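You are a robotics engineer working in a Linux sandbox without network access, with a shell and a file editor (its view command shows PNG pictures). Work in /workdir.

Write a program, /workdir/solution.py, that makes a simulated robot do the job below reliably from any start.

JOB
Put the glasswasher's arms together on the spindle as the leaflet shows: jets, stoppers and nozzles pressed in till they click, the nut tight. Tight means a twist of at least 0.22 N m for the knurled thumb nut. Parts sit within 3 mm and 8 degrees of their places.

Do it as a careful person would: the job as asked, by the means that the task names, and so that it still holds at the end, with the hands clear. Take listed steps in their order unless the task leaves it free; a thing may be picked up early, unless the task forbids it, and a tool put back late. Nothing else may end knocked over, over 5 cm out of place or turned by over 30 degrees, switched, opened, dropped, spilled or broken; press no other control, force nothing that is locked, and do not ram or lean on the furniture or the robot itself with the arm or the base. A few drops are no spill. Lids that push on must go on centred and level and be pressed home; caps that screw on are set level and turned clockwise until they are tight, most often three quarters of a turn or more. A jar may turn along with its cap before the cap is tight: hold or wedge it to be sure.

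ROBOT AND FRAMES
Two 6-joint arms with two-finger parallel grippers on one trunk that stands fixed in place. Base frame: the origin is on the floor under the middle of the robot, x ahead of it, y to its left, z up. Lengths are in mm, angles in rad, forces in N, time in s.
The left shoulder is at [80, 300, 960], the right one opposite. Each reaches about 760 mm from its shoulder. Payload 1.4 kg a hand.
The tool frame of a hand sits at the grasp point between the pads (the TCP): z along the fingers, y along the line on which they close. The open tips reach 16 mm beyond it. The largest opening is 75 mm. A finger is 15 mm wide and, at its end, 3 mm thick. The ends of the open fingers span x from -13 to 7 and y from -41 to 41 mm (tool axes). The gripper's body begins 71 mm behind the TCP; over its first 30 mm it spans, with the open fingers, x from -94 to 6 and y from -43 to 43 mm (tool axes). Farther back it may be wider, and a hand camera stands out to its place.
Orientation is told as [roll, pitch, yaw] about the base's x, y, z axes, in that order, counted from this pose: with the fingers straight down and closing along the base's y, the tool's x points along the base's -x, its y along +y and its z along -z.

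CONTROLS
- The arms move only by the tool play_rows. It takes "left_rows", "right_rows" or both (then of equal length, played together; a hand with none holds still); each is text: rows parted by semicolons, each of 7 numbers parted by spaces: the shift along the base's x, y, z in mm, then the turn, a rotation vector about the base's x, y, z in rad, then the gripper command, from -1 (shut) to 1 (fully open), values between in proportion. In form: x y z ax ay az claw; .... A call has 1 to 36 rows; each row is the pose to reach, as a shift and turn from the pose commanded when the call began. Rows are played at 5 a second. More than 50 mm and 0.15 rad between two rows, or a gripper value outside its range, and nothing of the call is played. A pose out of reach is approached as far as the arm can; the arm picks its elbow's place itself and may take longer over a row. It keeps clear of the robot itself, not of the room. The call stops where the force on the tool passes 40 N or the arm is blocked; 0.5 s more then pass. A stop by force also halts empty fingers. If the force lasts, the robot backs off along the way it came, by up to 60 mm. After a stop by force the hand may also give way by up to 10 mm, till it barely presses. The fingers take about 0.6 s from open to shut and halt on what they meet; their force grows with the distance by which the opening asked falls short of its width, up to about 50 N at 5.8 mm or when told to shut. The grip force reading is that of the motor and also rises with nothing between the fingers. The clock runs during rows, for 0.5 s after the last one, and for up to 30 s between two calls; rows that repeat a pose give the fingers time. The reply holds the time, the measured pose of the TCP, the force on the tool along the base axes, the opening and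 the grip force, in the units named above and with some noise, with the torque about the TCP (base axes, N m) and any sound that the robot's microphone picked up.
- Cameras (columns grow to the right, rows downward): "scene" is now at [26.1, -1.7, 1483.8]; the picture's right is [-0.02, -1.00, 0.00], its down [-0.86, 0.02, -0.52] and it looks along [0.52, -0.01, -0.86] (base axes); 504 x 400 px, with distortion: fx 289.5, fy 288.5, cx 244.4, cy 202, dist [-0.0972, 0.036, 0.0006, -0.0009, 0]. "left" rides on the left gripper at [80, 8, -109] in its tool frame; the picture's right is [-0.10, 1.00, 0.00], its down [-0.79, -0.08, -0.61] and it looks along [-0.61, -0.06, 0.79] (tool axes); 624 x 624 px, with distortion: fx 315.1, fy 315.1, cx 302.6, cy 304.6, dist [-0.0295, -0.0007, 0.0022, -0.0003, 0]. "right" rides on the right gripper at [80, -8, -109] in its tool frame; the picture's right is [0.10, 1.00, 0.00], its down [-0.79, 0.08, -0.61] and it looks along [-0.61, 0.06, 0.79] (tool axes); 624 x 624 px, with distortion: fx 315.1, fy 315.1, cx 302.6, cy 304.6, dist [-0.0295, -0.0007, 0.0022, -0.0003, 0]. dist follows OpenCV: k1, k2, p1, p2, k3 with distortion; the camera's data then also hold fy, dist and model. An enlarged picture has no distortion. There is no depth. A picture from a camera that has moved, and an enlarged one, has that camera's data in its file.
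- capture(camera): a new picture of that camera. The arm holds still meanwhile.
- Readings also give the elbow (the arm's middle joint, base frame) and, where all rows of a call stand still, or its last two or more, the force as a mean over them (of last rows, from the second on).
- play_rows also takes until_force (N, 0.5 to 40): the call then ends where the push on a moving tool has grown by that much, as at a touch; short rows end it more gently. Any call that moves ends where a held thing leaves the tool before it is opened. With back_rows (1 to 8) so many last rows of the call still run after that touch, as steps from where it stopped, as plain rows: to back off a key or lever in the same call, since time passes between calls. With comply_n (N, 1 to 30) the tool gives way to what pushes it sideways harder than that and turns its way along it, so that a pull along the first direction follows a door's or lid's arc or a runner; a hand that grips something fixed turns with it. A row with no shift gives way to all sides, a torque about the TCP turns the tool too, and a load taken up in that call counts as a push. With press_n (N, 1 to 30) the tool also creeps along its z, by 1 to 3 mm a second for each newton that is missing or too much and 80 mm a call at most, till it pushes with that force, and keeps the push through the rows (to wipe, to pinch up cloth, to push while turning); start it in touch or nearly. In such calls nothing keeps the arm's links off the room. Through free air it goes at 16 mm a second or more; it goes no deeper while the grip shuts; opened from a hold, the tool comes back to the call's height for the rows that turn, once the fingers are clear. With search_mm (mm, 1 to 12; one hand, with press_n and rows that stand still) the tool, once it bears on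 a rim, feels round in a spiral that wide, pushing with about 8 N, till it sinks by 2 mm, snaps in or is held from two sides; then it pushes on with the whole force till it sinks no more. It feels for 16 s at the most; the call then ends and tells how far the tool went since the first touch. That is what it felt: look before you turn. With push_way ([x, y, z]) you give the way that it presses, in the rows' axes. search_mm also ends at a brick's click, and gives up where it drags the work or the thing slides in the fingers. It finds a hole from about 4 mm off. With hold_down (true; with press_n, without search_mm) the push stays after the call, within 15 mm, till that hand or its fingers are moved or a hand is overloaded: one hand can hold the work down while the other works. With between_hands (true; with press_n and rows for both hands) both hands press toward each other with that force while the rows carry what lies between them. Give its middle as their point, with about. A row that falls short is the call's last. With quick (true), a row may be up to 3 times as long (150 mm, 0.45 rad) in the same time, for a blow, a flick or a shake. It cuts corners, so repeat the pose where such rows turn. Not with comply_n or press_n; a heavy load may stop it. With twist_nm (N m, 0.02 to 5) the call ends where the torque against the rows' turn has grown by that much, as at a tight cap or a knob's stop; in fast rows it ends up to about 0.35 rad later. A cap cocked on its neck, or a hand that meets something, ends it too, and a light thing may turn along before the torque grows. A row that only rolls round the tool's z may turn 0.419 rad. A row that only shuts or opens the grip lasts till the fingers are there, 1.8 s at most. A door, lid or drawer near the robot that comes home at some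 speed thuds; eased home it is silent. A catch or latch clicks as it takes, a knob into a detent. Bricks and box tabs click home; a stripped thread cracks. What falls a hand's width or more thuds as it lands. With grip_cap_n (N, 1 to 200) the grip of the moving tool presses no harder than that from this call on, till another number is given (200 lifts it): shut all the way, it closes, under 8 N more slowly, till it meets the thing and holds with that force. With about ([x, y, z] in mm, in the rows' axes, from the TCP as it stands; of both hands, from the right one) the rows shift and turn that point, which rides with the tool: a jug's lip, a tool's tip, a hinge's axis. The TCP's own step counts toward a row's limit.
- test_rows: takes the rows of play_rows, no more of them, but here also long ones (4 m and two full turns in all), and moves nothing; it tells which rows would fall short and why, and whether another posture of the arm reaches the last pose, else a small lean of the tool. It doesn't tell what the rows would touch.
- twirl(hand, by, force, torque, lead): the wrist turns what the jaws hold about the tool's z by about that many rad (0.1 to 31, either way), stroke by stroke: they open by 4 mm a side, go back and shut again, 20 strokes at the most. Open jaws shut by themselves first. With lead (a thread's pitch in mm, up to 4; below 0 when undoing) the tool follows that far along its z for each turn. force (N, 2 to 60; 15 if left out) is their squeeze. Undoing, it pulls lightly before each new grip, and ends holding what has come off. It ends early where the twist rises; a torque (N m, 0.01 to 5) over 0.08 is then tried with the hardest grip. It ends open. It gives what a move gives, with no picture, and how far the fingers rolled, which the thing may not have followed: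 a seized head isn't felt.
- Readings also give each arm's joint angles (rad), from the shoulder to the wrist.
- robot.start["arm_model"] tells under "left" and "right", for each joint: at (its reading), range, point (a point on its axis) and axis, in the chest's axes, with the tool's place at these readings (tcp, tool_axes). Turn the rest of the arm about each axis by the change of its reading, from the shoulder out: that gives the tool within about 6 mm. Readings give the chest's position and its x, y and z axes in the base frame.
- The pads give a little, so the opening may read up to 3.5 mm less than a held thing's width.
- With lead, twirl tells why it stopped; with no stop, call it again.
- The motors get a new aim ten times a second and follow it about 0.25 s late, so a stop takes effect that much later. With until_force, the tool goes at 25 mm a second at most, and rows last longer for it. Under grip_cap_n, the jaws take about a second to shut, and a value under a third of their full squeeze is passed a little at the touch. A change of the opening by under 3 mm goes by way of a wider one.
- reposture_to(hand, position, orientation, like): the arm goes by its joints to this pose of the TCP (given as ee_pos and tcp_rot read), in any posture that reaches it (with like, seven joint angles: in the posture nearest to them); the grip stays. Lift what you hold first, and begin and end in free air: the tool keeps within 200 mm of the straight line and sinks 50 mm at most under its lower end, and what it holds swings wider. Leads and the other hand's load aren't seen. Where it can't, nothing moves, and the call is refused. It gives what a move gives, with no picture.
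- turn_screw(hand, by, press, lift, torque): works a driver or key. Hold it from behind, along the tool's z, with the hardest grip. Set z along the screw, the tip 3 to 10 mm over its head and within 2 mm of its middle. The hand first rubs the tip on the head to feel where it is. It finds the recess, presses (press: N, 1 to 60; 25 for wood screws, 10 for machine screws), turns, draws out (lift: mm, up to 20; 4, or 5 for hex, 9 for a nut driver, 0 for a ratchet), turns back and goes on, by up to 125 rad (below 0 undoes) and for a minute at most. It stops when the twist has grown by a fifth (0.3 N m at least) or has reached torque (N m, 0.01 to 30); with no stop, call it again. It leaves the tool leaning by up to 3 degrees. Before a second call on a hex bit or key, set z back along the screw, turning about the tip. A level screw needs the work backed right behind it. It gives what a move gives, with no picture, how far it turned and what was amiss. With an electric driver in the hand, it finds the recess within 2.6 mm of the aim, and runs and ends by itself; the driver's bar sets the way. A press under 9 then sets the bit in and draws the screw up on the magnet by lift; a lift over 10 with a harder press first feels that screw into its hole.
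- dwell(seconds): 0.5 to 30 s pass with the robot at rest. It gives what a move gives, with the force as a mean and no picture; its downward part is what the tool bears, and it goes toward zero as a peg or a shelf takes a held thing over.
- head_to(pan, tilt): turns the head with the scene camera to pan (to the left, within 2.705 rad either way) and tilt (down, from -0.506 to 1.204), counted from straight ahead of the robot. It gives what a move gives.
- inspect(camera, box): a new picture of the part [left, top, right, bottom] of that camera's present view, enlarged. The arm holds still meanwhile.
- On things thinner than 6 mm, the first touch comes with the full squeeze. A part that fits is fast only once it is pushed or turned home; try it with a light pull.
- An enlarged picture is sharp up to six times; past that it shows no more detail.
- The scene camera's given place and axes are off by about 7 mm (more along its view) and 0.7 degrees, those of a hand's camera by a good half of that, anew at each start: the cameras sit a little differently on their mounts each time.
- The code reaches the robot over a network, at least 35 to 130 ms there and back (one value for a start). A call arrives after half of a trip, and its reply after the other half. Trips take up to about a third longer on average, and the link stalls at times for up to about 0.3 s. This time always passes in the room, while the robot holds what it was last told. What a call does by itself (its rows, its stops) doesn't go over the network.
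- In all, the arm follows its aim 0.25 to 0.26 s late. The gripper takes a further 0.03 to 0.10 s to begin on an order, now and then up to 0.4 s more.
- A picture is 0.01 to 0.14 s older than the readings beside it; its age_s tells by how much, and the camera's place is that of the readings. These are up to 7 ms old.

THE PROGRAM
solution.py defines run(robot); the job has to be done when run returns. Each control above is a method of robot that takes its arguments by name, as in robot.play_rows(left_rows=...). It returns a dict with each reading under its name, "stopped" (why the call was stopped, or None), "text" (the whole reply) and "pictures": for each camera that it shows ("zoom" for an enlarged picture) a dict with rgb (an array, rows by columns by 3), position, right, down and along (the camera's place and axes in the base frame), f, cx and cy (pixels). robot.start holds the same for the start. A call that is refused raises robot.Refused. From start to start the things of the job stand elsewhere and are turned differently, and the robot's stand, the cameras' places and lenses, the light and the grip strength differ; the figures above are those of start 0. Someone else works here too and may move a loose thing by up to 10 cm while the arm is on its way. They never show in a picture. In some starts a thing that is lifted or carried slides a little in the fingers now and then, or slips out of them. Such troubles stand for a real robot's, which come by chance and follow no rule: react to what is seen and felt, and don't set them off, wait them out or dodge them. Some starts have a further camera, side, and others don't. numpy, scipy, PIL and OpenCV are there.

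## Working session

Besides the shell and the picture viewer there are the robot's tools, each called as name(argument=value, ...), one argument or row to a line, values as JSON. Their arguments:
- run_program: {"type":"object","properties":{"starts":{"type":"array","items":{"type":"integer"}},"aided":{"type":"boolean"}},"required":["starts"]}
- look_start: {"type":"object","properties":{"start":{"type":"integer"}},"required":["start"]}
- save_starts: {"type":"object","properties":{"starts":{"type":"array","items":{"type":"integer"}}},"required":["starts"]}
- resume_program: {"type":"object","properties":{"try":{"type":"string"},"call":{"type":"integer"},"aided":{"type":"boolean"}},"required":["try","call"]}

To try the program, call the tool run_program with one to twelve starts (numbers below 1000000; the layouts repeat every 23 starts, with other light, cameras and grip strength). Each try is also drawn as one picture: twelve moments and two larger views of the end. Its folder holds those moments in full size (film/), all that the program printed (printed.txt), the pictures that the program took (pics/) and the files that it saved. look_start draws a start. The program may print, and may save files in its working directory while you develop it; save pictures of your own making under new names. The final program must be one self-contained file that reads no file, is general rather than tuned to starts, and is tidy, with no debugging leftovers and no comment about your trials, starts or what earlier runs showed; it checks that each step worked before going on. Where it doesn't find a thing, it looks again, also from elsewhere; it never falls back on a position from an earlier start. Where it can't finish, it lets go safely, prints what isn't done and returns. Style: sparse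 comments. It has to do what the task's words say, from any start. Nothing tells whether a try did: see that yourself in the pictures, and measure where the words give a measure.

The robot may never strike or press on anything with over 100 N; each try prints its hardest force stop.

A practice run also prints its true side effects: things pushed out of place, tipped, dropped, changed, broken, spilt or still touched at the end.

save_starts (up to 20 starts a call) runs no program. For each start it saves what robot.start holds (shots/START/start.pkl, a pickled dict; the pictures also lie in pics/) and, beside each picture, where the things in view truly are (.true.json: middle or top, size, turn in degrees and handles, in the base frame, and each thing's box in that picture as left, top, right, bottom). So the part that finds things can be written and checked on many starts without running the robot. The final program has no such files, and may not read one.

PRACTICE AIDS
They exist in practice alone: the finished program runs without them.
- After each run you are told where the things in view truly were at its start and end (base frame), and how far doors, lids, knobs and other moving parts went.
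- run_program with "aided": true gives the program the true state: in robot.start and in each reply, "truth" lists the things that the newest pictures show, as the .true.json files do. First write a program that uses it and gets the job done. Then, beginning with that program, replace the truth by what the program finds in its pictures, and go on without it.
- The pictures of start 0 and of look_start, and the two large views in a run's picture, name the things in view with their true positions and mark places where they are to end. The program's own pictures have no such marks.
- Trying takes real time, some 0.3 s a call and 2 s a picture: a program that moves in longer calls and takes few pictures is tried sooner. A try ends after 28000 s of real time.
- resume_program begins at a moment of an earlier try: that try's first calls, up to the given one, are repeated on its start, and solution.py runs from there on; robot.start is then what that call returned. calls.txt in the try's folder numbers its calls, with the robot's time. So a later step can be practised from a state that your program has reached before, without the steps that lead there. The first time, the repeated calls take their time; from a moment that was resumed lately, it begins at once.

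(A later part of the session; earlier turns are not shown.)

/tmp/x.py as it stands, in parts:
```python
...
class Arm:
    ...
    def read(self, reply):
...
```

```bash
cd /workdir && (python3 dev/mock.py 0.15 040_start15:111 > /tmp/m11.out 2>&1 &) ; (python3 dev/mock.py 0.15 040_start8:112 > /tmp/m12.out 2>&1 &) ; python3 - <<'E'
import ast
src=open('/tmp/x.py').read(); t=ast.parse(src)
def chk(n,has):
    if isinstance(n,(ast.FunctionDef,ast.Lambda)): has=has or any(a.arg=='self' for a in n.args.args)
    if isinstance(n,ast.Name) and n.id=='self' and not has: print(n.lineno, src.splitlines()[n.lineno-1])
    for c in ast.iter_child_nodes(n): chk(c,has)
chk(t,False)
E
grep -n "def squeezed" -A12 src/*.py; grep -n "squeezed" src/*.py dev/*.py| cut -c1-150; cat src/a_geometry.py | head -40; awk 'length>125 {print FILENAME": "FNR": "$0}' src/*.py | grep -v '#dev$'
```

```text
src/k_plans.py:53:def squeezed(kind, hold, site):
src/k_plans.py-54-    """How a thing that lies thus between the pads sits once they have shut on a point of it."""
src/k_plans.py-55-    hold = hold.copy()
src/k_plans.py-56-    point, axis = apply(hold, site), hold[:3, 2]
src/k_plans.py-57-    hold[:3, :3] = tip_onto(axis, unit(axis * ([0, 1, 0] if abs(axis[1]) > .7 else [1, 0, 1]))) @ hold[:3, :3]
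src/k_plans.py-58-    return moved(hold, point * [1, 0, 1] - apply(hold, site))
src/k_plans.py-59-
src/k_plans.py-60-
src/k_plans.py-61-class Grasp:
src/k_plans.py-62-    def __init__(self, hand, thing, pose, tool, pinch, width, cost):
src/k_plans.py-63-        self.hand, self.thing, self.pose = hand, thing, pose
src/k_plans.py-64-        self.tool, self.pinch, self.width, self.cost = tool, pinch, width, cost
src/k_plans.py-65-        self.site = apply(inverse(pose) @ tool, pinch)
src/k_plans.py:53:def squeezed(kind, hold, site):
src/k_plans.py:66:        self.hold = squeezed(thing.kind, inverse(tool) @ pose, self.site)
src/m_handling.py:154:        hand.take(thing, squeezed(thing.kind, inverse(hand.pose) @ thing.pose, grasp.site), grasp.pinch, grasp.width)
"""Assembles the glasswasher's wash and rinse arms on their spindle.

The hand cameras survey the table and calibrate both arms. Each part is then
measured closely, gripped, measured again in the hand, fitted and checked.
Lengths are in mm and angles in rad.
"""
import re
from copy import copy
from functools import cached_property, lru_cache
from itertools import accumulate, islice, product

import cv2
import numpy as np
from scipy import ndimage, sparse
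from scipy.sparse.csgraph import connected_components
from scipy.spatial import ConvexHull
from scipy.spatial.transform import Rotation

DEG = np.pi / 180
UP = np.array([0., 0., 1.])
TOOL_DOWN = np.diag([-1., 1., -1.])
TABLE = 740.  # the calibration shifts the frame until the table top lies here
SIDES = {"right": -1, "left": 1}
JOINTS = [0, 1, 3, 4, 5, 6]


class Trouble(Exception):
    """A step did not work out."""


class Missing(Trouble):
    """A thing is not where it was thought to be."""


class Hopeless(Exception):
    """The job cannot be finished."""


def vec(*values):
    return np.array(values, float)
src/i_finding.py: 185:             if share > (.42 if kind.colour in ("grey", "white", "black") else .25) and apart and len(scene.of(kind)) < kind.count:
src/k_plans.py: 280:                 puts[key] = self.put(grasp.hand, grasp.thing, grasp.hold, grasp.width, goal, bound - grasp.cost) if goal else [0.]
src/k_plans.py: 385:         """The free ways along which a part may be pushed, with their lengths; first those that end where it can be gripped."""
src/k_plans.py: 402:         """The merit and the first and last pose of the lowest sweep from behind a part, given a touch of its top; or None."""
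src/n_job.py: 174:             if (presses or height is None or height < 1.4) if seat.clicked else (presses > 1 and height is not None and height < 1):
src/n_job.py: 205:                 tools = [self.nut_tool(seat.pose[:3, 3] + height * UP, heading, lean) for height in (0, self.THREAD_START, 35)]
src/n_job.py: 467:     print("Not fitted: " + (", ".join(left) or "any part") if left or not job.steps else "All parts are fitted and the nut is tight.")
```

```bash
cd /workdir && cat src/k_plans.py
```

```text
PAD = np.array([(6, 16), (-7, 16), (-18, 1), (-28, -10.5), (6, -10.5)])
HEADINGS = np.arange(-180, 180, 15) * DEG


def pad_point(lean, depth):
    """The point of the tool that lies amid the pads, at a depth above their lowest corner."""
    ahead, up = vec(-np.cos(lean), np.sin(lean)), vec(-np.sin(lean), -np.cos(lean))
    heights = PAD @ up - (PAD @ up).min() - depth
    cuts = [a + (b - a) * p / (p - q)
            for a, b, p, q in zip(PAD, np.roll(PAD, -1, 0), heights, np.roll(heights, -1)) if p * q < 0]
    middle, corner = np.mean(cuts, 0), PAD[heights.argmin()]
    off = (middle - corner) @ ahead
    if abs(lean) > 20 * DEG:
        middle = middle - ahead * (off - np.clip(off, -4, 4))
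    return vec(middle[0], 0, middle[1])


def sites(kind, pose):
    """Where a thing can be gripped: point, depth of the fingertips below it, width, headings, cost."""
    low, high = kind.waist
    if not kind.round and not abs(pose[2, 2]) > .7:
        hub = kind.solids[1]
        yield apply(pose, hub.centre) + (hub.high[1] - 9) * UP, 6, hub.high[2], yaw_of(pose) + vec(0, np.pi), 0.
    elif not kind.round:
        along = yaw_of(pose) + vec(0, np.pi)
        width, hub = 2 * kind.solids[0].high[1], kind.solids[1].high[1]
        height, depth = (11, 7.5) if pose[2, 2] > 0 else (kind.solids[0].low[2] + 6.5, 4)
        for x in (hub + 13, 66, 100)[:3 if kind is WASH else 2]:
            for side in (-1, 1):
                yield apply(pose, [side * x, 0, height]), depth, width, along, kind.weight * x / 65
        for askew in np.unique(np.outer((-1, 1), (0, 7, 12, 17, 24, 33, 42))) * DEG:
            yield apply(pose, [0, 0, height + 1]), depth + 1, 2 * hub, along + askew, .8 + askew ** 2
            if kind is WASH and .2 < abs(askew) < .5 and pose[2, 2] > 0:
                yield apply(pose, [0, 0, 16]), 5.5, 2 * hub, along + askew, 1.2 + askew ** 2
    elif abs(pose[2, 2]) < .7:
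        along, depth = np.arctan2(pose[1, 2], pose[0, 2]) + vec(0, np.pi), min(kind.radius - 1.8, 6)
        for shift in (0, 2, 3.5, 5.5, 7.5) if kind.stem else (0, 2, 3.5):
            yield apply(pose, [0, 0, (low + high) / 2 + shift]), depth, 2 * kind.radius, along, shift / 5
        yield apply(pose, kind.centre), depth, kind.height, along + np.pi / 2, 1.
    else:
        ends = sorted(apply(pose, [(0, 0, low), (0, 0, high)]), key=lambda point: point[2])
        depth = min(high - low - 5, 8)
        yield ends[1] + (3.3 + (high - low) // 20 * 4) * unit(ends[0] - ends[1]), depth, 2 * kind.radius, HEADINGS, 0.


def towing_sites(kind, pose):
    for ring in kind.solids[2:]:
        yield apply(pose, ring.centre + 1.2 * UP), 2.8, 2 * ring.high[1], HEADINGS, abs(ring.centre[0]) / 100


def squeezed(kind, hold, site):
    """How a thing that lies thus between the pads sits once they have shut on a point of it."""
    hold = hold.copy()
    point, axis = apply(hold, site), hold[:3, 2]
    hold[:3, :3] = tip_onto(axis, unit(axis * ([0, 1, 0] if abs(axis[1]) > .7 else [1, 0, 1]))) @ hold[:3, :3]
    return moved(hold, point * [1, 0, 1] - apply(hold, site))


class Grasp:
    def __init__(self, hand, thing, pose, tool, pinch, width, cost):
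        self.hand, self.thing, self.pose = hand, thing, pose
        self.tool, self.pinch, self.width, self.cost = tool, pinch, width, cost
        self.site = apply(inverse(pose) @ tool, pinch)
        self.hold = squeezed(thing.kind, inverse(tool) @ pose, self.site)
        self.opening = self.lift = self.cramped = None

    def updated(self, within):
        """The tool's pose for the thing as it is now known to lie."""
        site, change = apply(self.tool, self.pinch), self.thing.pose @ inverse(self.pose)
        shift, swivel = apply(change, site) - site, turn_of(change[:3, :3])
        if norm(shift) > within or norm(swivel) > 15 * DEG:
            raise Trouble("it lies otherwise")
        return level(site + shift, swivel[2]) @ level(-site) @ self.tool


class Goal:
    """Where a thing is to go. It comes down from rise above there and may be let go up to drop above there."""

    play = 3.5  # how far each finger opens to let go
    retreat = 0.  # how far the fingers then draw back before they rise
    spare = 0.  # how much reach the arm needs beyond it
    leans = (-np.pi, np.pi)

    def __init__(self, kind, poses, rise=30., drop=0.):
        self.kind, self.poses, self.rise, self.drop = kind, poses, rise, drop

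    def tools(self, hold):
        """The tool's poses that would put the held thing there, each with a cost of its own."""
        tools = [pose @ inverse(hold) for pose in self.poses]
        if self.kind.round:
            centre, tool = self.poses[0][:3, 3], tools[0]
            headings = HEADINGS - np.arctan2(-tool[0, 1], tool[1, 1]) if abs(tool[2, 1]) < .5 else []
            tools = [level(centre, heading) @ level(-centre) @ tool for heading in headings]
        return [(0., tool) for tool in tools]


class Insertion(Goal):
    """A seat, which the fingers must come at fairly steeply unless it is very far."""

    spare = 10.

    @property
    def leans(self):
        return vec(-15, 56 if remoteness(self.poses[0][:3, 3]) < 680 else 66) * DEG


class Stopover(Goal):
    """A free place on the table. A round part may be set down there a little aslant."""

    play = 7.

    def tools(self, hold):
        if not self.kind.round:
            return super().tools(hold)
        rest, tools = self.poses[0], []
        upright = rest[2, 2] > .7
        for lean in np.arange(-40, 53, 3) * DEG:
            axis = tool_axes(0, lean) @ hold[:3, 2]
            slant = (np.arccos(np.clip(axis[2], -1, 1)) - tilt_of(rest)) / DEG / (8 if upright else 25)
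            if abs(slant) < 1:
                for heading in HEADINGS if upright else [np.angle(complex(*rest[:2, 2]) / complex(*axis[:2]))]:
                    tool = frame(tool_axes(heading, lean))
                    shift = apply(rest, self.kind.centre) - apply(tool @ hold, self.kind.centre)
                    shift[2] = TABLE - (self.kind.skin @ (tool @ hold)[2, :3]).min() - (tool @ hold)[2, 3]
                    tools.append((3 * slant ** 2, moved(tool, shift)))
        return tools


class Rollover(Goal):
    """A free place where an arm is set down on edge, so that it tips on by a quarter turn."""

    play, retreat = 2.5, 30.


def posture_cost(hand, tool):
    """How awkward a pose is for the arm; None if it is plainly out of reach."""
    q = hand.chain.angles(frame(tool[:3, :3], tool[:3, 3] - hand.chain.errors[:3]))
    if q is None or (room := hand.chain.room(q)) < -.15:
        return None
    lean = np.arccos(np.clip(-tool[2, 2], -1, 1))
    return (lean / .6) ** 2 * .5 + .3 * q[5] ** 2 + 5 * (max(lean - .8, 0) + max(.3 - room, 0) + max(.9 - q[2], 0))


def hidden(hand, scene, tool, point):
    """Whether something stands between a hand's camera and a point."""
    eye = hand.camera_at(tool).eye
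    return scene.clearance(np.linspace(eye, point + 22 * unit(eye - point), 30), within=5.) < 2


class Planner:
    """Chooses the hand, the grip and the way of putting down. A bold one also tries crooked grips and tight spots."""

    LEANS = vec(0, 12, 22, 30, 38, 45, 49, 52, -12, -22) * DEG
    BACKWARD, FLAT = vec(-33, -28) * DEG, vec(57, 62) * DEG

    def __init__(self, hands, scene, shunned=(), bold=False):
        self.hands, self.scene, self.shunned, self.bold = hands, scene, shunned, bold
        self.known_grasps, self.known_costs, self.known_puts = {}, {}, {}

    def grasps(self, thing, where=sites):
        """The grasps of a thing that seem within reach, the easiest first."""
        if (thing, where) not in self.known_grasps:
            self.known_grasps[thing, where] = sorted(self.all_grasps(thing, where), key=lambda grasp: grasp.cost)
        return self.known_grasps[thing, where]

    def all_grasps(self, thing, where):
        kind = thing.kind
        leans = self.LEANS if thing.upright else np.r_[self.LEANS, self.BACKWARD]
        rolls, offsets, swivels = [0], [0], [0]
        if self.bold and kind.round and abs(thing.pose[2, 2]) > .7:
            rolls, offsets = (-24, -12, 0, 12, 24), (-3, 0, 3)
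        elif self.bold and kind.round:
            rolls, swivels = (-16, 0, 16), (-28, -14, 0, 14, 28)
        for pose in [thing.pose] + [flipped(kind, thing.pose)] * (kind is SLEEVE and not thing.upright):
            for (point, depth, width, headings, cost), lean, offset in product(where(kind, pose), leans, offsets):
                pinch = pad_point(lean, depth) + offset * vec(-np.cos(lean), 0, np.sin(lean))
                for hand, heading, swivel, roll in product(self.hands, headings, swivels, rolls):
                    axes = tool_axes(heading + swivel * DEG, lean, roll * DEG)
                    tool = frame(axes, point - axes @ pinch)
                    if (awkward := posture_cost(hand, tool)) is not None:
                        failed = sum(norm(off[:3]) < 12 and norm(off[3:]) < .4
                                     for off in (gap(tool, other) for other in self.shunned))
                        extra = awkward + 2 * failed + (abs(roll) + abs(swivel)) / 40 + abs(offset) / 6
                        if failed < 3:
                            yield Grasp(hand, thing, pose, tool, pinch, width, cost + extra)

    def tightness(self, grasp):
        """The cost of a grasp's tight spots, or None if it cannot be had."""
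        if grasp not in self.known_costs:
            self.known_costs[grasp] = self.check_grasp(grasp)
        return self.known_costs[grasp]

    def check_grasp(self, grasp):
        """Also fills in how far the fingers open, from where they come and whether that way is cramped."""
        hand, tool, kind = grasp.hand, grasp.tool, grasp.thing.kind
        others = self.scene.without(grasp.thing)
        least = -.7 if self.bold else .7
        if hand.clearance(others, tool, grasp.width + 6) < least or (q := hand.chain.reach(tool)) is None:
            return None
        for play in (7, 4.5, 3):
            grasp.opening = grasp.width + 2 * play
            room = hand.clearance(others, tool, grasp.opening, q)
            if room > (1.4 if play > 3 else least):
                break
        else:
            return None
        if hand.clearance(Scene([grasp.thing]), tool, grasp.opening, table=False) < .3:
            return None
        if not kind.round:
            points, ways, _ = gripper_skin()
            shut = apply(inverse(grasp.hold), points + grasp.width * ways)
            beside = [solid for solid in kind.solids[:2] if 2 * solid.high[1] != grasp.width]
            if any(solid.distance(shut).min() < 1.5 for solid in beside):
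                return None
        for way in (UP, unit(UP - tool[:3, 2]), -tool[:3, 2], unit(UP * .3 - tool[:3, 2] * [1, 1, 0])):
            grasp.lift = 4 * UP + 36 * way
            poses = [moved(tool, grasp.lift * share) for share in (1, .3, .6)]
            if hand.chain.reach(poses[0]) is None:
                continue
            rooms = [hand.clearance(others, pose, grasp.opening) for pose in poses]
            dragged = min(others.clearance(apply(pose @ grasp.hold, kind.skin)) for pose in poses)
            if min(rooms) > min(room, 2) - .3 and dragged > -1:
                blind = hidden(hand, others, poses[0], apply(tool, [0, 0, 10]))
                grasp.cramped = min(rooms) < 4
                close = max(1.8 - room, 0) * (1 + 2 * self.bold) + max(8 - rooms[0], 0) / 4
                return (7 - play) / 4 + close + 1.5 * blind + .3 * (way is not UP)
        return None

    def check_put(self, hand, thing, hold, width, tool, goal):
        """The cost of putting down with this pose of the tool, and the height of letting go; or None."""
        key = (hand.side, goal, *(tool[:3] * [50, 50, 50, 2]).round().ravel())
        if key not in self.known_puts:
            self.known_puts[key] = None
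            others = self.scene.without(thing)
            lowest, tightest, elbow = None, 15., np.pi
            for height in np.linspace(goal.rise, 0, int(goal.rise / 9) + 1):
                pose = moved(tool, height * UP)
                q = hand.chain.reach(pose)
                room = -1 if q is None else hand.clearance(others, pose, width + 2 * goal.play, q)
                if height == 0 and room > -.5:
                    room = min(room, hand.clearance(others, moved(pose, self.bold * UP), width - 2))
                if room < (.4 if height == 0 else 1.5) - .8 * self.bold:
                    break
                lowest, tightest, elbow = height, min(tightest, room + 5 * (height == 0)), min(elbow, q[2])
            if lowest is not None and lowest <= goal.drop and hand.has_spare(tool, goal.spare / (1 + 2 * self.bold)):
                above = moved(tool, max(goal.rise - 15, 0) * UP)
                blind = hidden(hand, others, above, (above @ hold)[:3, 3])
                falling = lowest / 25 + 2 * (lowest > 0 and not thing.kind.round)
                self.known_puts[key] = falling + max(6 - tightest, 0) / 3 + 2 * blind + 5 * max(.9 - elbow, 0), lowest
        return self.known_puts[key]

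    def put(self, hand, thing, hold, width, goal, bound=np.inf):
        """The best (cost, pose of the tool at the goal, height of letting go), or None."""
        low, high = goal.leans + self.bold * vec(-7, 7) * DEG
        options = [(cost + awkward, tool) for cost, tool in goal.tools(hold)
                   if low <= lean_of(tool) <= high and (awkward := posture_cost(hand, tool)) is not None]
        best = None
        for cost, tool in sorted(options, key=lambda option: option[0]):
            if cost >= bound:
                break
            checked = self.check_put(hand, thing, hold, width, tool, goal)
            if checked and cost + checked[0] < bound:
                bound = cost + checked[0]
                best = bound, tool, checked[1]
        return best

    def move(self, things, goal, bound=np.inf):
        """The best (cost, grasp) that takes one of the things to the goal, or anywhere if there is none; or None."""
        best, puts = None, {}
        for grasp in sorted((grasp for thing in things for grasp in self.grasps(thing)), key=lambda grasp: grasp.cost):
            if grasp.cost >= bound:
                break
            if self.known_costs.get(grasp, 0) is None:
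                continue
            shape = grasp.hold[:3] * [50, 50, 50, 2]
            key = (grasp.hand.side, *shape[:, 2 * grasp.thing.kind.round:].round().ravel())
            if key not in puts:
                puts[key] = self.put(grasp.hand, grasp.thing, grasp.hold, grasp.width, goal, bound - grasp.cost) if goal else [0.]
            if puts[key] is None or grasp.cost + puts[key][0] >= bound or self.tightness(grasp) is None:
                continue
            if (cost := grasp.cost + self.tightness(grasp) + puts[key][0]) < bound:
                bound, best = cost, (cost, grasp)
        return best

    def onward(self, thing, pose, goal):
        """What move would tell if the thing lay at another pose."""
        there = Thing(thing.kind, pose)
        return Planner(self.hands, self.scene.without(thing).plus(there)).move([there], goal)

    def stopovers(self, thing, spots, way="upright"):
        """Places to set a thing down, spread over the roomiest of these spots."""
        kind, others = thing.kind, self.scene.without(thing)
        rooms = np.min([other.distance(spots + height * UP, 110.) for other in others.things for height in (6, 45)], 0)
        merits = rooms - np.maximum(remoteness(spots) - 400, 0) / 4 - np.abs(spots[:, 1]) / 12
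        merits[(rooms < min(kind.radius + 18, 40)) | (spots[:, 0] < (0 if kind.round else 350))] = -np.inf
        while merits.max() > -np.inf:
            spot = spots[merits.argmax()]
            merits[norm(spots - spot) < 55] = -np.inf
            if not kind.round:
                rolls = {"upright": [0], "lying": [110, -110] if thing.pose[2, 2] < -.7 else [28, -28]}[way]
                for yaw in vec(0, 25, -25, 50, -50, 75, -75, 90) * DEG:
                    if others.clearance(apply(level(spot, yaw), kind.skin), table=False) > 10:
                        poses = [resting(kind, spot, yaw + end, roll=roll * DEG) for end in (0, np.pi) for roll in rolls]
                        yield (Stopover if way == "upright" else Rollover)(kind, poses)
            elif way == "upright":
                yield Stopover(kind, [level(spot)])
            else:
                for yaw in vec(0, 180, 40, -40, 140, -140, 90, -90) * DEG:
                    yield Stopover(kind, [resting(kind, spot, yaw, np.pi / 2)])

    def relay(self, thing, goal, spots, future):
        """The best (cost, grasp, stopover) that brings a thing nearer to its goal; or None.

        The stopover stays clear of what the future scene holds. A part may be laid down there for the sake
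        of a steeper grasp, or so that it can be stood up next time. An overturned arm is rolled on.
        """
        if self.move([thing], None) is None:
            return None
        kind, later = thing.kind, Planner(self.hands, future)
        if kind.round:
            ways = [("upright", True, 14), ("lying", True, 32)]
            ways += [("upright", False, 14), ("lying", False, 32)] * (not thing.upright)
        else:
            ways = [("upright", True, 40)] if thing.pose[2, 2] > .7 else [("lying", False, 60)]
        for way, direct, count in ways:
            found = []
            for stopover in islice((later if kind.round else self).stopovers(thing, spots, way), count):
                if first := self.move([thing], stopover):
                    rest = stopover.poses[0]
                    spot = np.r_[apply(rest, kind.centre)[:2], TABLE]
                    if direct:
                        second = (self if goal else later).onward(thing, rest, goal)
                    elif kind.round and way == "lying":
                        second = self.onward(thing, rest, Stopover(kind, [level(spot)]))
                    else:
                        second = [0.]
                    if second:
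                        found.append((first[0] + second[0], first[1], stopover))
                if len(found) == 4:
                    break
            if found:
                return min(found, key=lambda option: option[0])
        return None

    def tow(self, thing, goal):
        """A grasp on a socket, and the change of place that draws a far arm to where it can be lifted; or None."""
        others = self.scene.without(thing)
        grasps = (grasp for grasp in self.grasps(thing, towing_sites) if self.tightness(grasp) is not None)
        for grasp in islice(grasps, 6):
            site = apply(grasp.tool, grasp.pinch)
            ways = sorted(product((40, 70, 110), (0, .7, -.7), (0, .3, -.3, .6, -.6)), key=lambda w: w[0] + 150 * abs(w[2]))
            for length, aside, yaw in ways:
                shift = length * turn(aside * UP) @ grasp.hand.inward(site)
                changes = [level(site + share * shift, share * yaw) @ level(-site) for share in np.linspace(1, .1, 10)]
                if all(grasp.hand.chain.reach(change @ grasp.tool) is not None
                       and others.clearance(apply(change @ thing.pose, thing.kind.skin), table=False) > 8
                       and grasp.hand.clearance(others, change @ grasp.tool, grasp.opening) > 4 for change in changes):
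                    if self.onward(thing, changes[0] @ thing.pose, goal):
                        return grasp, changes[::-1]
        return None

    def touches(self, thing, rolls=(0,)):
        """Each hand, pose and fingertip point with which the shut fingers seem to reach a part's top, the easiest first."""
        top, options = thing.top, []
        for hand, heading, lean, roll in product(self.hands, HEADINGS, np.r_[self.LEANS, self.FLAT], rolls):
            axes, tip = tool_axes(heading, lean, roll * DEG), pad_point(lean, .3) - [0, 2.8 * np.sign(roll), 0]
            tool = frame(axes, top - axes @ tip)
            if (awkward := posture_cost(hand, tool)) is not None:
                change = gap(tool, hand.pose)
                options.append((awkward + abs(roll) / 30 + (norm(change[:3]) > 100) + norm(change[3:]) / 2, hand, tool, tip))
        return [option[1:] for option in sorted(options, key=lambda option: option[0])]

    def press(self, thing):
        """The hand, pose and fingertip point with which to press on a plug."""
        others = self.scene.without(thing)
        for hand, tool, tip in self.touches(thing):
            if (hand.has_spare(tool, Insertion.spare) and hand.fits(others, [tool, moved(tool, 20 * UP)], 0, 2)
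                    and not hidden(hand, others, tool, thing.middle)):
                return hand, tool, tip
        raise Trouble("no room to press on it")

    def escapes(self, thing):
        """The free ways along which a part may be pushed, with their lengths; first those that end where it can be gripped."""
        kind, others, skin, options = thing.kind, self.scene.without(thing), apply(thing.pose, thing.kind.skin), []
        for way in circle(1, 0, count=24):
            for length in (25, 40, 60):
                if min(others.clearance(skin + (length - back) * way + UP) for back in (0, 8, 16)) < -1:
                    break
                place = thing.middle + length * way
                place[2] = others.ground(place[None])[0]
                toppled = resting(kind, place, np.arctan2(way[1], way[0]), np.pi / 2)
                pose = toppled if kind.stem and thing.upright else moved(thing.pose, length * way)
                free = self.onward(thing, pose, None)
                options.append((remoteness(place) / 2 + (length if free else 200), way, length))
                if free:
                    break
        return [option[1:] for option in sorted(options, key=lambda option: option[0])]

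    def sweep(self, thing, hand, tool, way, length):
        """The merit and the first and last pose of the lowest sweep from behind a part, given a touch of its top; or None."""
        others, fingers = self.scene.without(thing), gripper_skin()[0]
        fingers, depths = fingers[fingers[:, 2] > -25], np.linspace(2 * (thing.top - thing.middle)[2] - 5, 2, 5)
        for depth in depths:
            starts = (moved(tool, -back * way - depth * UP) for back in range(8, 36, 2))
            start = next((pose for pose in starts if thing.distance(apply(pose, fingers), 3.).min() > 2), None)
            if start is None or not hand.fits(others, [moved(start, rise * UP) for rise in (0, 12, 25)], 0, .5):
                continue
            for deeper in depths[depths >= depth]:
                end = moved(tool, (length - 3) * way - deeper * UP)
                poses = [moved(start, share * gap(end, start)[:3]) for share in (1, .5, .25, .75, 0)]
                if hand.fits(others, poses + [moved(end, 20 * UP)], 0, .5):
                    room = min(hand.clearance(others, pose, 0) for pose in poses)
                    return 2 * min(room, 4) + min(depth, 8) + deeper / 2 + 4 * abs(way @ tool[:3, 1]), start, end
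        return None

    def rake(self, thing):
        """The first and last pose, hand and fingertip point of a sweep that takes a part out of a nook; or None."""
        others, rolls = self.scene.without(thing), (0, 25, -25, 40, -40, 50, -50, 60, -60)
        touches = list(islice(((hand, tool, tip) for hand, tool, tip in self.touches(thing, rolls)
                               if hand.fits(others, [moved(tool, -2 * UP)], 0, .5)), 40))
        for way, length in self.escapes(thing)[:16]:
            options = [(*plan, hand, tip) for hand, tool, tip in touches
                       if (plan := self.sweep(thing, hand, tool, way, length))]
            if options:
                return max(options, key=lambda option: option[0])[1:]
        return None

    def blockers(self, things, goal):
        """Loose parts that stand in the way of moving one of the things, the nearest first."""
        loose = [other for other in self.scene.loose() if other not in things]
        bare = Planner(self.hands, self.scene.without(*loose))
        plan = bare.move(things, goal) or bare.move(things, None)
        if plan is None:
            return []
        grasp = plan[1]
        tools = [grasp.tool, moved(grasp.tool, grasp.lift / 2)]
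        if goal and (put := bare.put(grasp.hand, grasp.thing, grasp.hold, grasp.width, goal)):
            tools.append(moved(put[1], put[2] * UP))
        rooms = [min(grasp.hand.clearance(Scene([other]), tool, grasp.opening, table=False) for tool in tools)
                 for other in loose]
        return [loose[k] for k in np.argsort(rooms) if rooms[k] < 3]
```

```bash
cd /workdir && cat src/g_arm.py src/j_hand.py
```

```text
class Arm:
    """Moves one arm. Each motor trails its command by a lag of friction, and each link its motor by some play."""

    STIFFNESS = vec(80, 80, 80, 10, 10, 10)  # N m per rad
    BAND = vec(6, 22, 15, 14, 10, 11) / 1000

    def __init__(self, robot, side):
        self.robot, self.side = robot, side
        self.chain = Chain(robot.start["arm_model"][side], np.array(robot.start["chest position"]))
        self.ahead, self.behind = self.BAND.copy(), -self.BAND  # the lags, which are learnt on the way
        self.motors = np.array(robot.start[side + "_joint angles"])[JOINTS]
        self.claw, self.play, self.bend, self.lost = 1., np.zeros(6), 0., False
        self.clicks = []  # 1 for each plug heard to snap in, -1 for each heard to pop out
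        self.weight, self.spot = 0., np.zeros(3)  # what the tool carries, and where on it that and any push act
        self.read(robot.start)
        self.aim = self.motors

    @property
    def slack(self):
        return np.maximum(-self.chain.errors[46:], 1e-5)

    @property
    def q(self):
        return self.motors - self.slack * self.play

    @property
    def pose(self):
        return self.chain.true_tool(self.q)

    @property
    def clicked(self):
        return self.clicks[-1:] == [1]

    def listen(self, reply):
        self.clicks += [1 if word == "snap" else -1 for word in re.findall("snap|pop", str(reply.get("heard")))]
        return reply

    def pass_through(self, motors):
        self.play = np.clip(self.play + (motors - self.motors) / self.slack, -1, 1)
        self.motors = motors

    def read(self, reply):
        roll, pitch, yaw = reply[self.side + "_tcp_rot"]
        axes = turn(yaw * UP) @ turn([0, pitch, 0]) @ turn([roll, 0, 0]) @ TOOL_DOWN
        joints = np.array(reply[self.side + "_joint angles"])[JOINTS]
        finer = self.chain.solve(frame(axes, reply[self.side + "_ee_pos"]))
        self.pass_through(joints if finer is None or np.abs(finer - joints).max() > .05 else finer)
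        self.opening = reply[self.side + "_opening"]
        self.force = np.array(reply.get(self.side + "_mean force", reply[self.side + "_ft_force"]))
        self.torque = np.array(reply[self.side + "_torque"])
        self.reply = self.listen(reply)

    def wait(self, seconds):
        self.read(self.robot.dwell(seconds=seconds))

    def send(self, aims, claw=None, **options):
        """Plays commanded joint angles as rows; tells why the call was stopped, if it was."""
        self.claw = self.claw if claw is None else claw
        for first in range(0, len(aims), 36):
            origin = self.chain.forward(self.aim)
            rows = [[*gap(self.chain.forward(aim), origin), self.claw] for aim in aims[first:first + 36]]
            text = "; ".join(" ".join(f"{value:.5f}" for value in row) for row in rows)
            self.read(self.robot.play_rows(**{self.side + "_rows": text}, **options))
            self.aim = aims[first + len(rows) - 1]
            self.lost |= any("out of reach" in key for key in self.reply)
            if self.reply["stopped"]:
                self.aim, self.bend, self.lost = self.motors, 0., True
                break
        return self.reply["stopped"]

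    def resync(self):
        """After a stop the command is no longer known; this sets it anew."""
        if self.lost:
            pose = self.chain.forward(self.motors)
            angles = Rotation.from_matrix(pose[:3, :3] @ TOOL_DOWN).as_euler("xyz")
            try:
                self.listen(self.robot.reposture_to(hand=self.side, position=pose[:3, 3].tolist(),
                                                    orientation=angles.tolist(), like=np.insert(self.motors, 2, 0).tolist()))
                self.aim, self.bend, self.lost = self.motors, 0., False
                self.wait(.5)
            except self.robot.Refused:
                pass

    def rows_to(self, start, end, step):
        """Even joint steps in which the tool goes no farther than step."""
        count = int(np.abs(end - start)[:3].max() / .12) + 1
        while True:
            path = np.linspace(start, end, count + 1)
            poses = [self.chain.forward(q) for q in path]
            worst = max(max(norm(g[:3]) / step, norm(g[3:]) / .14) for g in map(gap, poses[1:], poses))
            if worst <= 1:
                return list(path[1:])
            count = max(count + 1, int(count * worst))

    def follow(self, path, step=45., rest=2, pause=False, free=True, push=0., **options):
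        """Takes the links through these angles, each led by its lag, and eases out. A joint that stays is unloaded."""
        self.resync()
        aims, start, last, way = [self.aim], self.motors, self.q, np.zeros(6)
        for q in path:
            moves = np.abs(q - last) > .0007
            if pause and not moves.any() and q is not path[-1]:
                continue
            way, last = np.where(moves, np.sign(q - last), way), np.where(moves, q, last)
            lead = np.select([way > 0, way < 0], [self.ahead, self.behind], (self.ahead + self.behind) / 2)
            bend = self.bending(q) * (self.weight - push)
            if len(aims) == 1 and step < 45:
                aims += self.rows_to(self.aim, start + .85 * lead + (self.bend if push else bend), 45.)
            elif pause and len(aims) > 1:
                aims += [aims[-1]]
            motors = np.where(way, last + self.slack * way, start)
            aims += self.rows_to(aims[-1], motors + lead + bend, step)
            if q is not path[-1]:
                self.pass_through(motors)
        aims[-1:] = [aims[-1] + share * (aims[-2] - aims[-1]) for share in (.4, .1, 0)]
        self.bend = bend
        stopped = self.send(aims[1:] + aims[-1:] * rest, **options)
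        lag = self.aim - self.motors - bend
        LAGS.append((self.side, start, self.motors, way, lag, step, free, self.ahead.copy(), self.behind.copy()))  #dev
        if free and not self.lost:
            slid = (np.abs(self.motors - start) > .003) | (way * lag > way * lead)
            learn = (.7 if step < 5 else .35) * slid * (way * lag > 0) * (np.abs(lag) < 3 * self.BAND)
            self.ahead += learn * (way > 0) * (lag - self.ahead)
            self.behind += learn * (way < 0) * (lag - self.behind)
        return stopped

    def jacobian(self, point, q=None):
        _, axes, points, _ = self.chain.true_walk(self.q if q is None else q, 0.)
        return np.c_[np.cross(axes, point - points), axes].T

    def near_angles(self, goal, point):
        """Angles that bring a point of the tool to its place at the goal and spare the wrist small changes."""
        q = self.chain.reach(goal, -.02)
        if q is None:
            raise Trouble("out of reach")
        spared = (np.abs(q - self.q) < .012) & (np.arange(6) >= 4)
        q = np.where(spared, self.q, q)
        miss = apply(goal, point) - apply(self.chain.true_tool(q), point)
        q[:3] += np.linalg.solve(self.jacobian(apply(goal, point), q)[:3, :3], miss)
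        return q

    def nudge(self, goal, point=(0, 0, 0), step=3., **options):
        return self.follow([self.near_angles(goal, point)], step, **options)

    def swing(self, place, q=None):
        """How a place on the tool moves with the base, the shoulder and the wrist's pitch."""
        return self.jacobian(place, q)[:3, [0, 1, 3]]

    def line_up(self, point, target, within, tries=6):
        """Trims base and wrist till a swing of the shoulder alone would take a point of the tool to the target."""
        for left in range(tries, -1, -1):
            place = apply(self.pose, point)
            slopes = self.swing(place)
            change = np.linalg.solve(slopes, target - place)
            misses = np.abs(change) * norm(np.cross(slopes.T, unit(slopes[:, 1])))
            note("    line_up", misses * np.sign(change), "height", place[2] - target[2])  #dev
            if misses.max() < within * (1.5 - left / tries / 2) or not left:
                return misses.max()
            change *= misses > .6 * within
            height = (place + slopes @ change - target)[2]
            change[1] = (5 - height) / slopes[2, 1] * (height < 2.5)
            self.follow([self.q + np.insert(change, [2, 3, 3], 0)], 6., 1)

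    def swing_by(self, point, rise, **options):
        """Raises or lowers a point of the tool with the shoulder alone."""
        self.follow([self.q + np.eye(6)[1] * rise / self.swing(apply(self.pose, point))[2, 1]], 5., 1, **options)

    def bending(self, q):
        """How far each joint yields to a newton that pushes the spot up."""
        return self.jacobian(apply(self.chain.true_tool(q), self.spot), q)[2] / self.STIFFNESS / 1000

    def give(self):
        """How far the spot then yields."""
        return 1000 * self.bending(self.q) ** 2 @ self.STIFFNESS

    def push(self, goal, force):
        """Bears down with a force, bending each joint just as far as that takes."""
        return self.follow([self.near_angles(goal, self.spot)], 12., free=False, push=force)

    def relax(self):
        """Takes the command back to where the joints are, so that the tool presses no more."""
        self.follow([self.q], 20., 1, free=False)

    def line(self, end, start=None, step=15.):
        """Joint angles along a straight line of the true tool."""
        start = self.pose if start is None else start
        whole = gap(end, start)
        count = int(max(norm(whole[:3]) / step, norm(whole[3:]) / .1)) + 1
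        path = [self.chain.reach(moved(start, *np.split(whole * k / count, 2)), -.02) for k in range(1, count + 1)]
        if any(q is None for q in path):
            raise Trouble("out of reach")
        return path

    def glide(self, end, step=20., **options):
        return self.follow(self.line(end, step=step), step, **options)

    def set_opening(self, opening, **options):
        self.send([self.aim] * 2, float(np.clip(opening / 37.5 - 1, -1, 1)), **options)

    def look(self, window=None):
        """A picture of the hand camera, or of a window of its view."""
        if window is None:
            data = self.listen(self.robot.capture(camera=self.side))["pictures"][self.side]
        else:
            data = self.listen(self.robot.inspect(camera=self.side, box=window))["pictures"]["zoom"]
        picture = Picture(data, self.side, self.motors, self.play, self.opening)
        self.chain.place(picture)
        return picture


class Hand(Arm):
    """An arm that knows what it holds and keeps clear of the things in the scene."""

    def __init__(self, robot, side):
        super().__init__(robot, side)
        self.held = self.hold = self.lens = None  # hold: the held thing's pose in the tool frame
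        self.pinch, self.width = np.zeros(3), 60.
        self.home = frame(tool_axes(0, 0), [260, SIDES[side] * 480, 1000])

    @property
    def foot(self):
        return apply(self.pose, self.spot)

    def send(self, aims, claw=None, **options):
        stopped = super().send(aims, claw, **options)
        if self.held and (self.opening < self.width - 5 or "left the tool" in str(stopped)):
            raise Missing(self.release())
        return stopped

    def inward(self, point):
        return unit((self.chain.shoulder - point) * [1, 1, 0])

    def take(self, thing, hold, pinch, width):
        self.held, self.hold, self.pinch, self.width = thing, hold, pinch, width
        self.spot = hold[:3, 3]

    def release(self):
        thing, self.held, self.weight = self.held, None, 0.
        thing.pose, self.spot = self.pose @ self.hold, self.pinch
        return thing

    def clearance(self, scene, tool, opening, q=None, within=15., table=True):
        points, ways, berth = gripper_skin()
        room = scene.clearance(apply(tool, points + opening * ways), berth, within + 4, table)
        if q is None:
            return room
        joints = self.chain.walk(q)[2]
        wrist = [joints[3], (joints[2] + 3 * joints[3]) / 4, joints[4] + 20 * unit(joints[4] - joints[5])]
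        return min(room, scene.clearance(np.array(wrist), 50., within + 50))

    def has_spare(self, tool, length):
        """Whether the arm could reach that much farther out."""
        return self.chain.reach(moved(tool, -length * self.inward(tool[:3, 3])), 0.) is not None

    def fits(self, scene, tools, opening, margin):
        """Whether the tool reaches all these poses with room to spare."""
        return all(self.clearance(scene, tool, opening) > margin and (q := self.chain.reach(tool)) is not None
                   and self.clearance(scene, tool, opening, q) > margin for tool in tools)

    def room_at(self, scene, q, within=25.):
        tool = self.chain.true_tool(q)
        room = self.clearance(scene, tool, self.opening, q, within)
        if self.held:
            room = min(room, scene.clearance(apply(tool @ self.hold, self.held.kind.skin), 0., within))
        return room

    def lifted(self, q, height):
        """Angles for the tool raised to a height, drawn toward the shoulder if need be."""
        pose = self.chain.true_tool(q)
        if pose[2, 3] > height - 5:
            return q
        for back in (0, 15, 35, 60, 90):
            raised = self.chain.reach(moved(pose, (height - pose[2, 3]) * UP + back * self.inward(pose[:3, 3])), .01)
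            if raised is not None:
                return raised
        return None

    def is_clear(self, scene, path):
        """Whether a path keeps its distance, which may taper toward both ends."""
        lever = 100 + (self.held.kind.radius if self.held else 0)
        samples = [path[0]]
        for a, b in zip(path, path[1:]):
            step = gap(self.chain.forward(b), self.chain.forward(a))
            length = max(norm(step[:3]) + lever * norm(step[3:]), 250 * np.abs(b - a)[:3].max())
            samples += list(np.linspace(a, b, int(length / 12) + 2)[1:])
        tools = np.array([self.chain.forward(q)[:3, 3] for q in samples])
        first, last = (self.room_at(scene, q) - 1.5 for q in (path[0], path[-1]))
        wanted = np.minimum(16, np.minimum(first + .06 * norm(tools - tools[0]), last + .06 * norm(tools - tools[-1])))
        order = np.argsort(np.arange(len(samples)) % 4, kind="stable")
        return all(self.room_at(scene, samples[k]) >= wanted[k] for k in order)

    def way_up(self, scene, q):
        """A clear way up from these angles, which may first go aside; or None."""
        for aside in (np.zeros(3), *circle(35, 25, count=6), *circle(80, 40, count=6)):
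            via = self.chain.reach(moved(self.chain.true_tool(q), aside), -.01)
            if via is not None and (top := self.lifted(via, 950)) is not None and self.is_clear(scene, [q, via, top]):
                return [via, top]
        return None

    def routes(self, scene, goal):
        yield [goal]
        start, end = (self.chain.true_tool(q)[:3, 3] for q in (self.q, goal))
        for height in (820, 860, 905, 950, 1000):
            up, over = self.lifted(self.q, height), self.lifted(goal, height)
            if up is None or over is None or height < min(start[2], end[2]) + 5:
                continue
            yield [up, over, goal]
            for share in (1., .5, 0.):
                tucked = (up + over) / 2 if share == .5 else (up if share else over).copy()
                tucked[0], tucked[5] = (up[0] + over[0]) / 2, up[5] + (1 - share) * (over[5] - up[5])
                pose = self.chain.true_tool(tucked)
                pose[:3, 3] += 90 * self.inward(pose[:3, 3])
                if (tucked := self.chain.reach(pose)) is not None:
                    yield [up, tucked, over, goal]
        if (up := self.way_up(scene, self.q)) and (down := self.way_up(scene, goal)):
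            yield [*up, *down[::-1], goal]

    def travel(self, scene, pose):
        """Goes to a pose by the lowest way that is clear."""
        self.resync()
        goal = self.chain.reach(pose, -.01)
        if goal is None:
            raise Trouble("out of reach")
        scene = scene.without(self.held)
        for route in self.routes(scene, goal):
            if self.is_clear(scene, [self.q, *route]):
                if self.follow(route, 40., pause=True):
                    raise Trouble("stopped on the way")
                return
        raise Trouble("no clear way")

    def rise(self, height):
        """Goes straight up, or else up and back."""
        for back in (0, .3, .8) if height > 1 else ():
            try:
                return self.glide(moved(self.pose, height * (UP + back * self.inward(self.foot))), 12., free=not self.held)
            except Missing:
                raise
            except Trouble:
                continue

    def settle_at(self, goal, point=(0, 0, 0), within=.6, tries=7):
        """Nudges till a point of the tool is where it would be at the goal; tells the miss that is left."""
        for tried in range(tries):
            if norm(apply(goal, point) - apply(self.pose, point)) < within * (1 + tried / tries):
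                break
            self.nudge(goal, point)
        return apply(self.pose, point) - apply(goal, point)

    def look(self, window=None):
        picture = super().look(window)
        if self.lens is not None:
            picture.white = self.lens.white
        return picture

    def camera_at(self, tool):
        """What the camera would be with the tool at this pose."""
        camera = copy(self.lens)
        camera.pose, camera.tool = tool @ inverse(self.lens.tool) @ self.lens.pose, tool
        return camera

    def zoom(self, point, radius):
        camera = self.camera_at(self.pose)
        half = np.clip(radius * camera.f / max(camera.local(point)[2], 1), 52, 300)
        centre = np.clip(camera.project(point), half, camera.size - 1 - half)
        return self.look([int(value) for value in (*(centre - half), *(centre + half))])
```

```bash
cd /workdir && grep -n "def fit_fingers" -A22 src/f_calibration.py; sed -n 178,190p src/i_finding.py; cat dev/ed.py; cat /tmp/m11.out /tmp/m12.out | tail; dev/msum.sh 111 112
```

```text
22:def fit_fingers(chain, pictures):
23-    """Finds where the fingers truly are from the one thing that all of a hand's pictures share."""
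24-    still = copy(pictures[0])
25-    still.rgb = np.median([picture.rgb for picture in pictures], 0).astype(np.uint8)
26-    still.white = gripper_grey(still)
27-    cover = [([box((-150, 30), (-80, 80), (-44, -95), None)], still.tool)]
28-    tool, share, _ = fit_pose([(still, cover)], gripper(still.opening)[:4], still.tool,
29-                              vec(3, 3, 3, .005, .005, .005), (6, 4, 2, 1, .7))
30-    if share > .4:
31-        chain.grip = chain.grip @ inverse(still.tool) @ tool
32-    return share
33-
34-
35-def keypoints(picture):
36-    sift = cv2.SIFT_create(1500, contrastThreshold=.015, enable_precise_upscale=True)
37-    free = 1 - covered(picture, grow=16)
38-    points, descriptors = sift.detectAndCompute(cv2.cvtColor(picture.rgb, cv2.COLOR_RGB2GRAY), free)
39-    small = [k for k, point in enumerate(points) if point.size < 14]
40-    if len(small) < 2:
41-        return np.zeros((0, 2)), np.zeros((0, 128), np.float32)
42-    descriptors = descriptors[small]
43-    return np.array([points[k].pt for k in small]), np.sqrt(descriptors / descriptors.sum(1, keepdims=True))
44-
                continue
            pose, share = identify(kind, place, scene, overhead.pictures, height)
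            found.append((share + score / 2, share, Thing(kind, pose)))
            if sum(share > .5 for _, share, _ in found) >= missing:
                break
        for _, share, thing in sorted(found, key=lambda entry: -entry[0]):
            apart = all(norm(thing.middle - other.middle) > 12 for other in scene.things)
            if share > (.42 if kind.colour in ("grey", "white", "black") else .25) and apart and len(scene.of(kind)) < kind.count:
                thing.share = share  #dev
                scene.things.append(thing)

    def hiding(supports):
        return [(thing.kind.solids if supports or thing.kind not in (STAND, RACK) else thing.kind.solids[2:], thing.pose)
def sub(path, old, new):
    path='/workdir/src/'+path if '/' not in path else path
    s=open(path).read()
    assert s.count(old)==1, (path, old, s.count(old))
    open(path,'w').write(s.replace(old,new))
def cut(path, start, end, new):
    path='/workdir/src/'+path if '/' not in path else path
    s=open(path).read()
    assert s.count(start)==1, (path,start,s.count(start))
    a=s.index(start); b=s.index(end,a+1) if end else len(s)
    open(path,'w').write(s[:a]+new+s[b:])
  File "/workdir/dev/mock.py", line 111, in <module>
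    d,seed=a.split(':'); mock(sorted(glob.glob(f'runs/{d}/keep/*step.pkl'))[0],int(seed),float(sys.argv[1]))
                         ~~~~^^^^^^^^^^^^^^^^^^^^^^^^^^^^^^^^^^^^^^^^^^^^^^^^^^^^^^^^^^^^^^^^^^^^^^^^^^^^^^^
  File "/workdir/dev/mock.py", line 102, in mock
    r.attach(job,Scene([Thing(t.kind,t.pose) for t in job.scene.things])); t0=time.time(); TROUBLES[0]=25
    ~~~~~~~~^^^^^^^^^^^^^^^^^^^^^^^^^^^^^^^^^^^^^^^^^^^^^^^^^^^^^^^^^^^^^
  File "/workdir/dev/mock.py", line 11, in attach
    s.job=job; s.true=true; s.H={h.side:dict(h=h,aim=h.motors.copy(),q=h.motors.copy(),open=75.,held=None,hold=None) for h in job.hands}; s.turns=0; s.snapped=set()
                                                     ^^^^^^^^^^^^^
AttributeError: 'NoneType' object has no attribute 'copy'

2 bush 2.51;5 wash arm 3.24;5 mock: slip wash arm@[544.9 40.6 771.5] ;5 !! trouble Missing;6 blue jet 0.76;7 P;7 blue jet 0.41;8 blue jet 0.41;8 mock: slip blue jet@[ 355.1 -100.6 748. ] ;8 !! trouble Missing;9 blue jet 0.76;9 P;10 yellow jet 0.42;10 P;grep: /tmp/mock_111.log: No such file or directory
```

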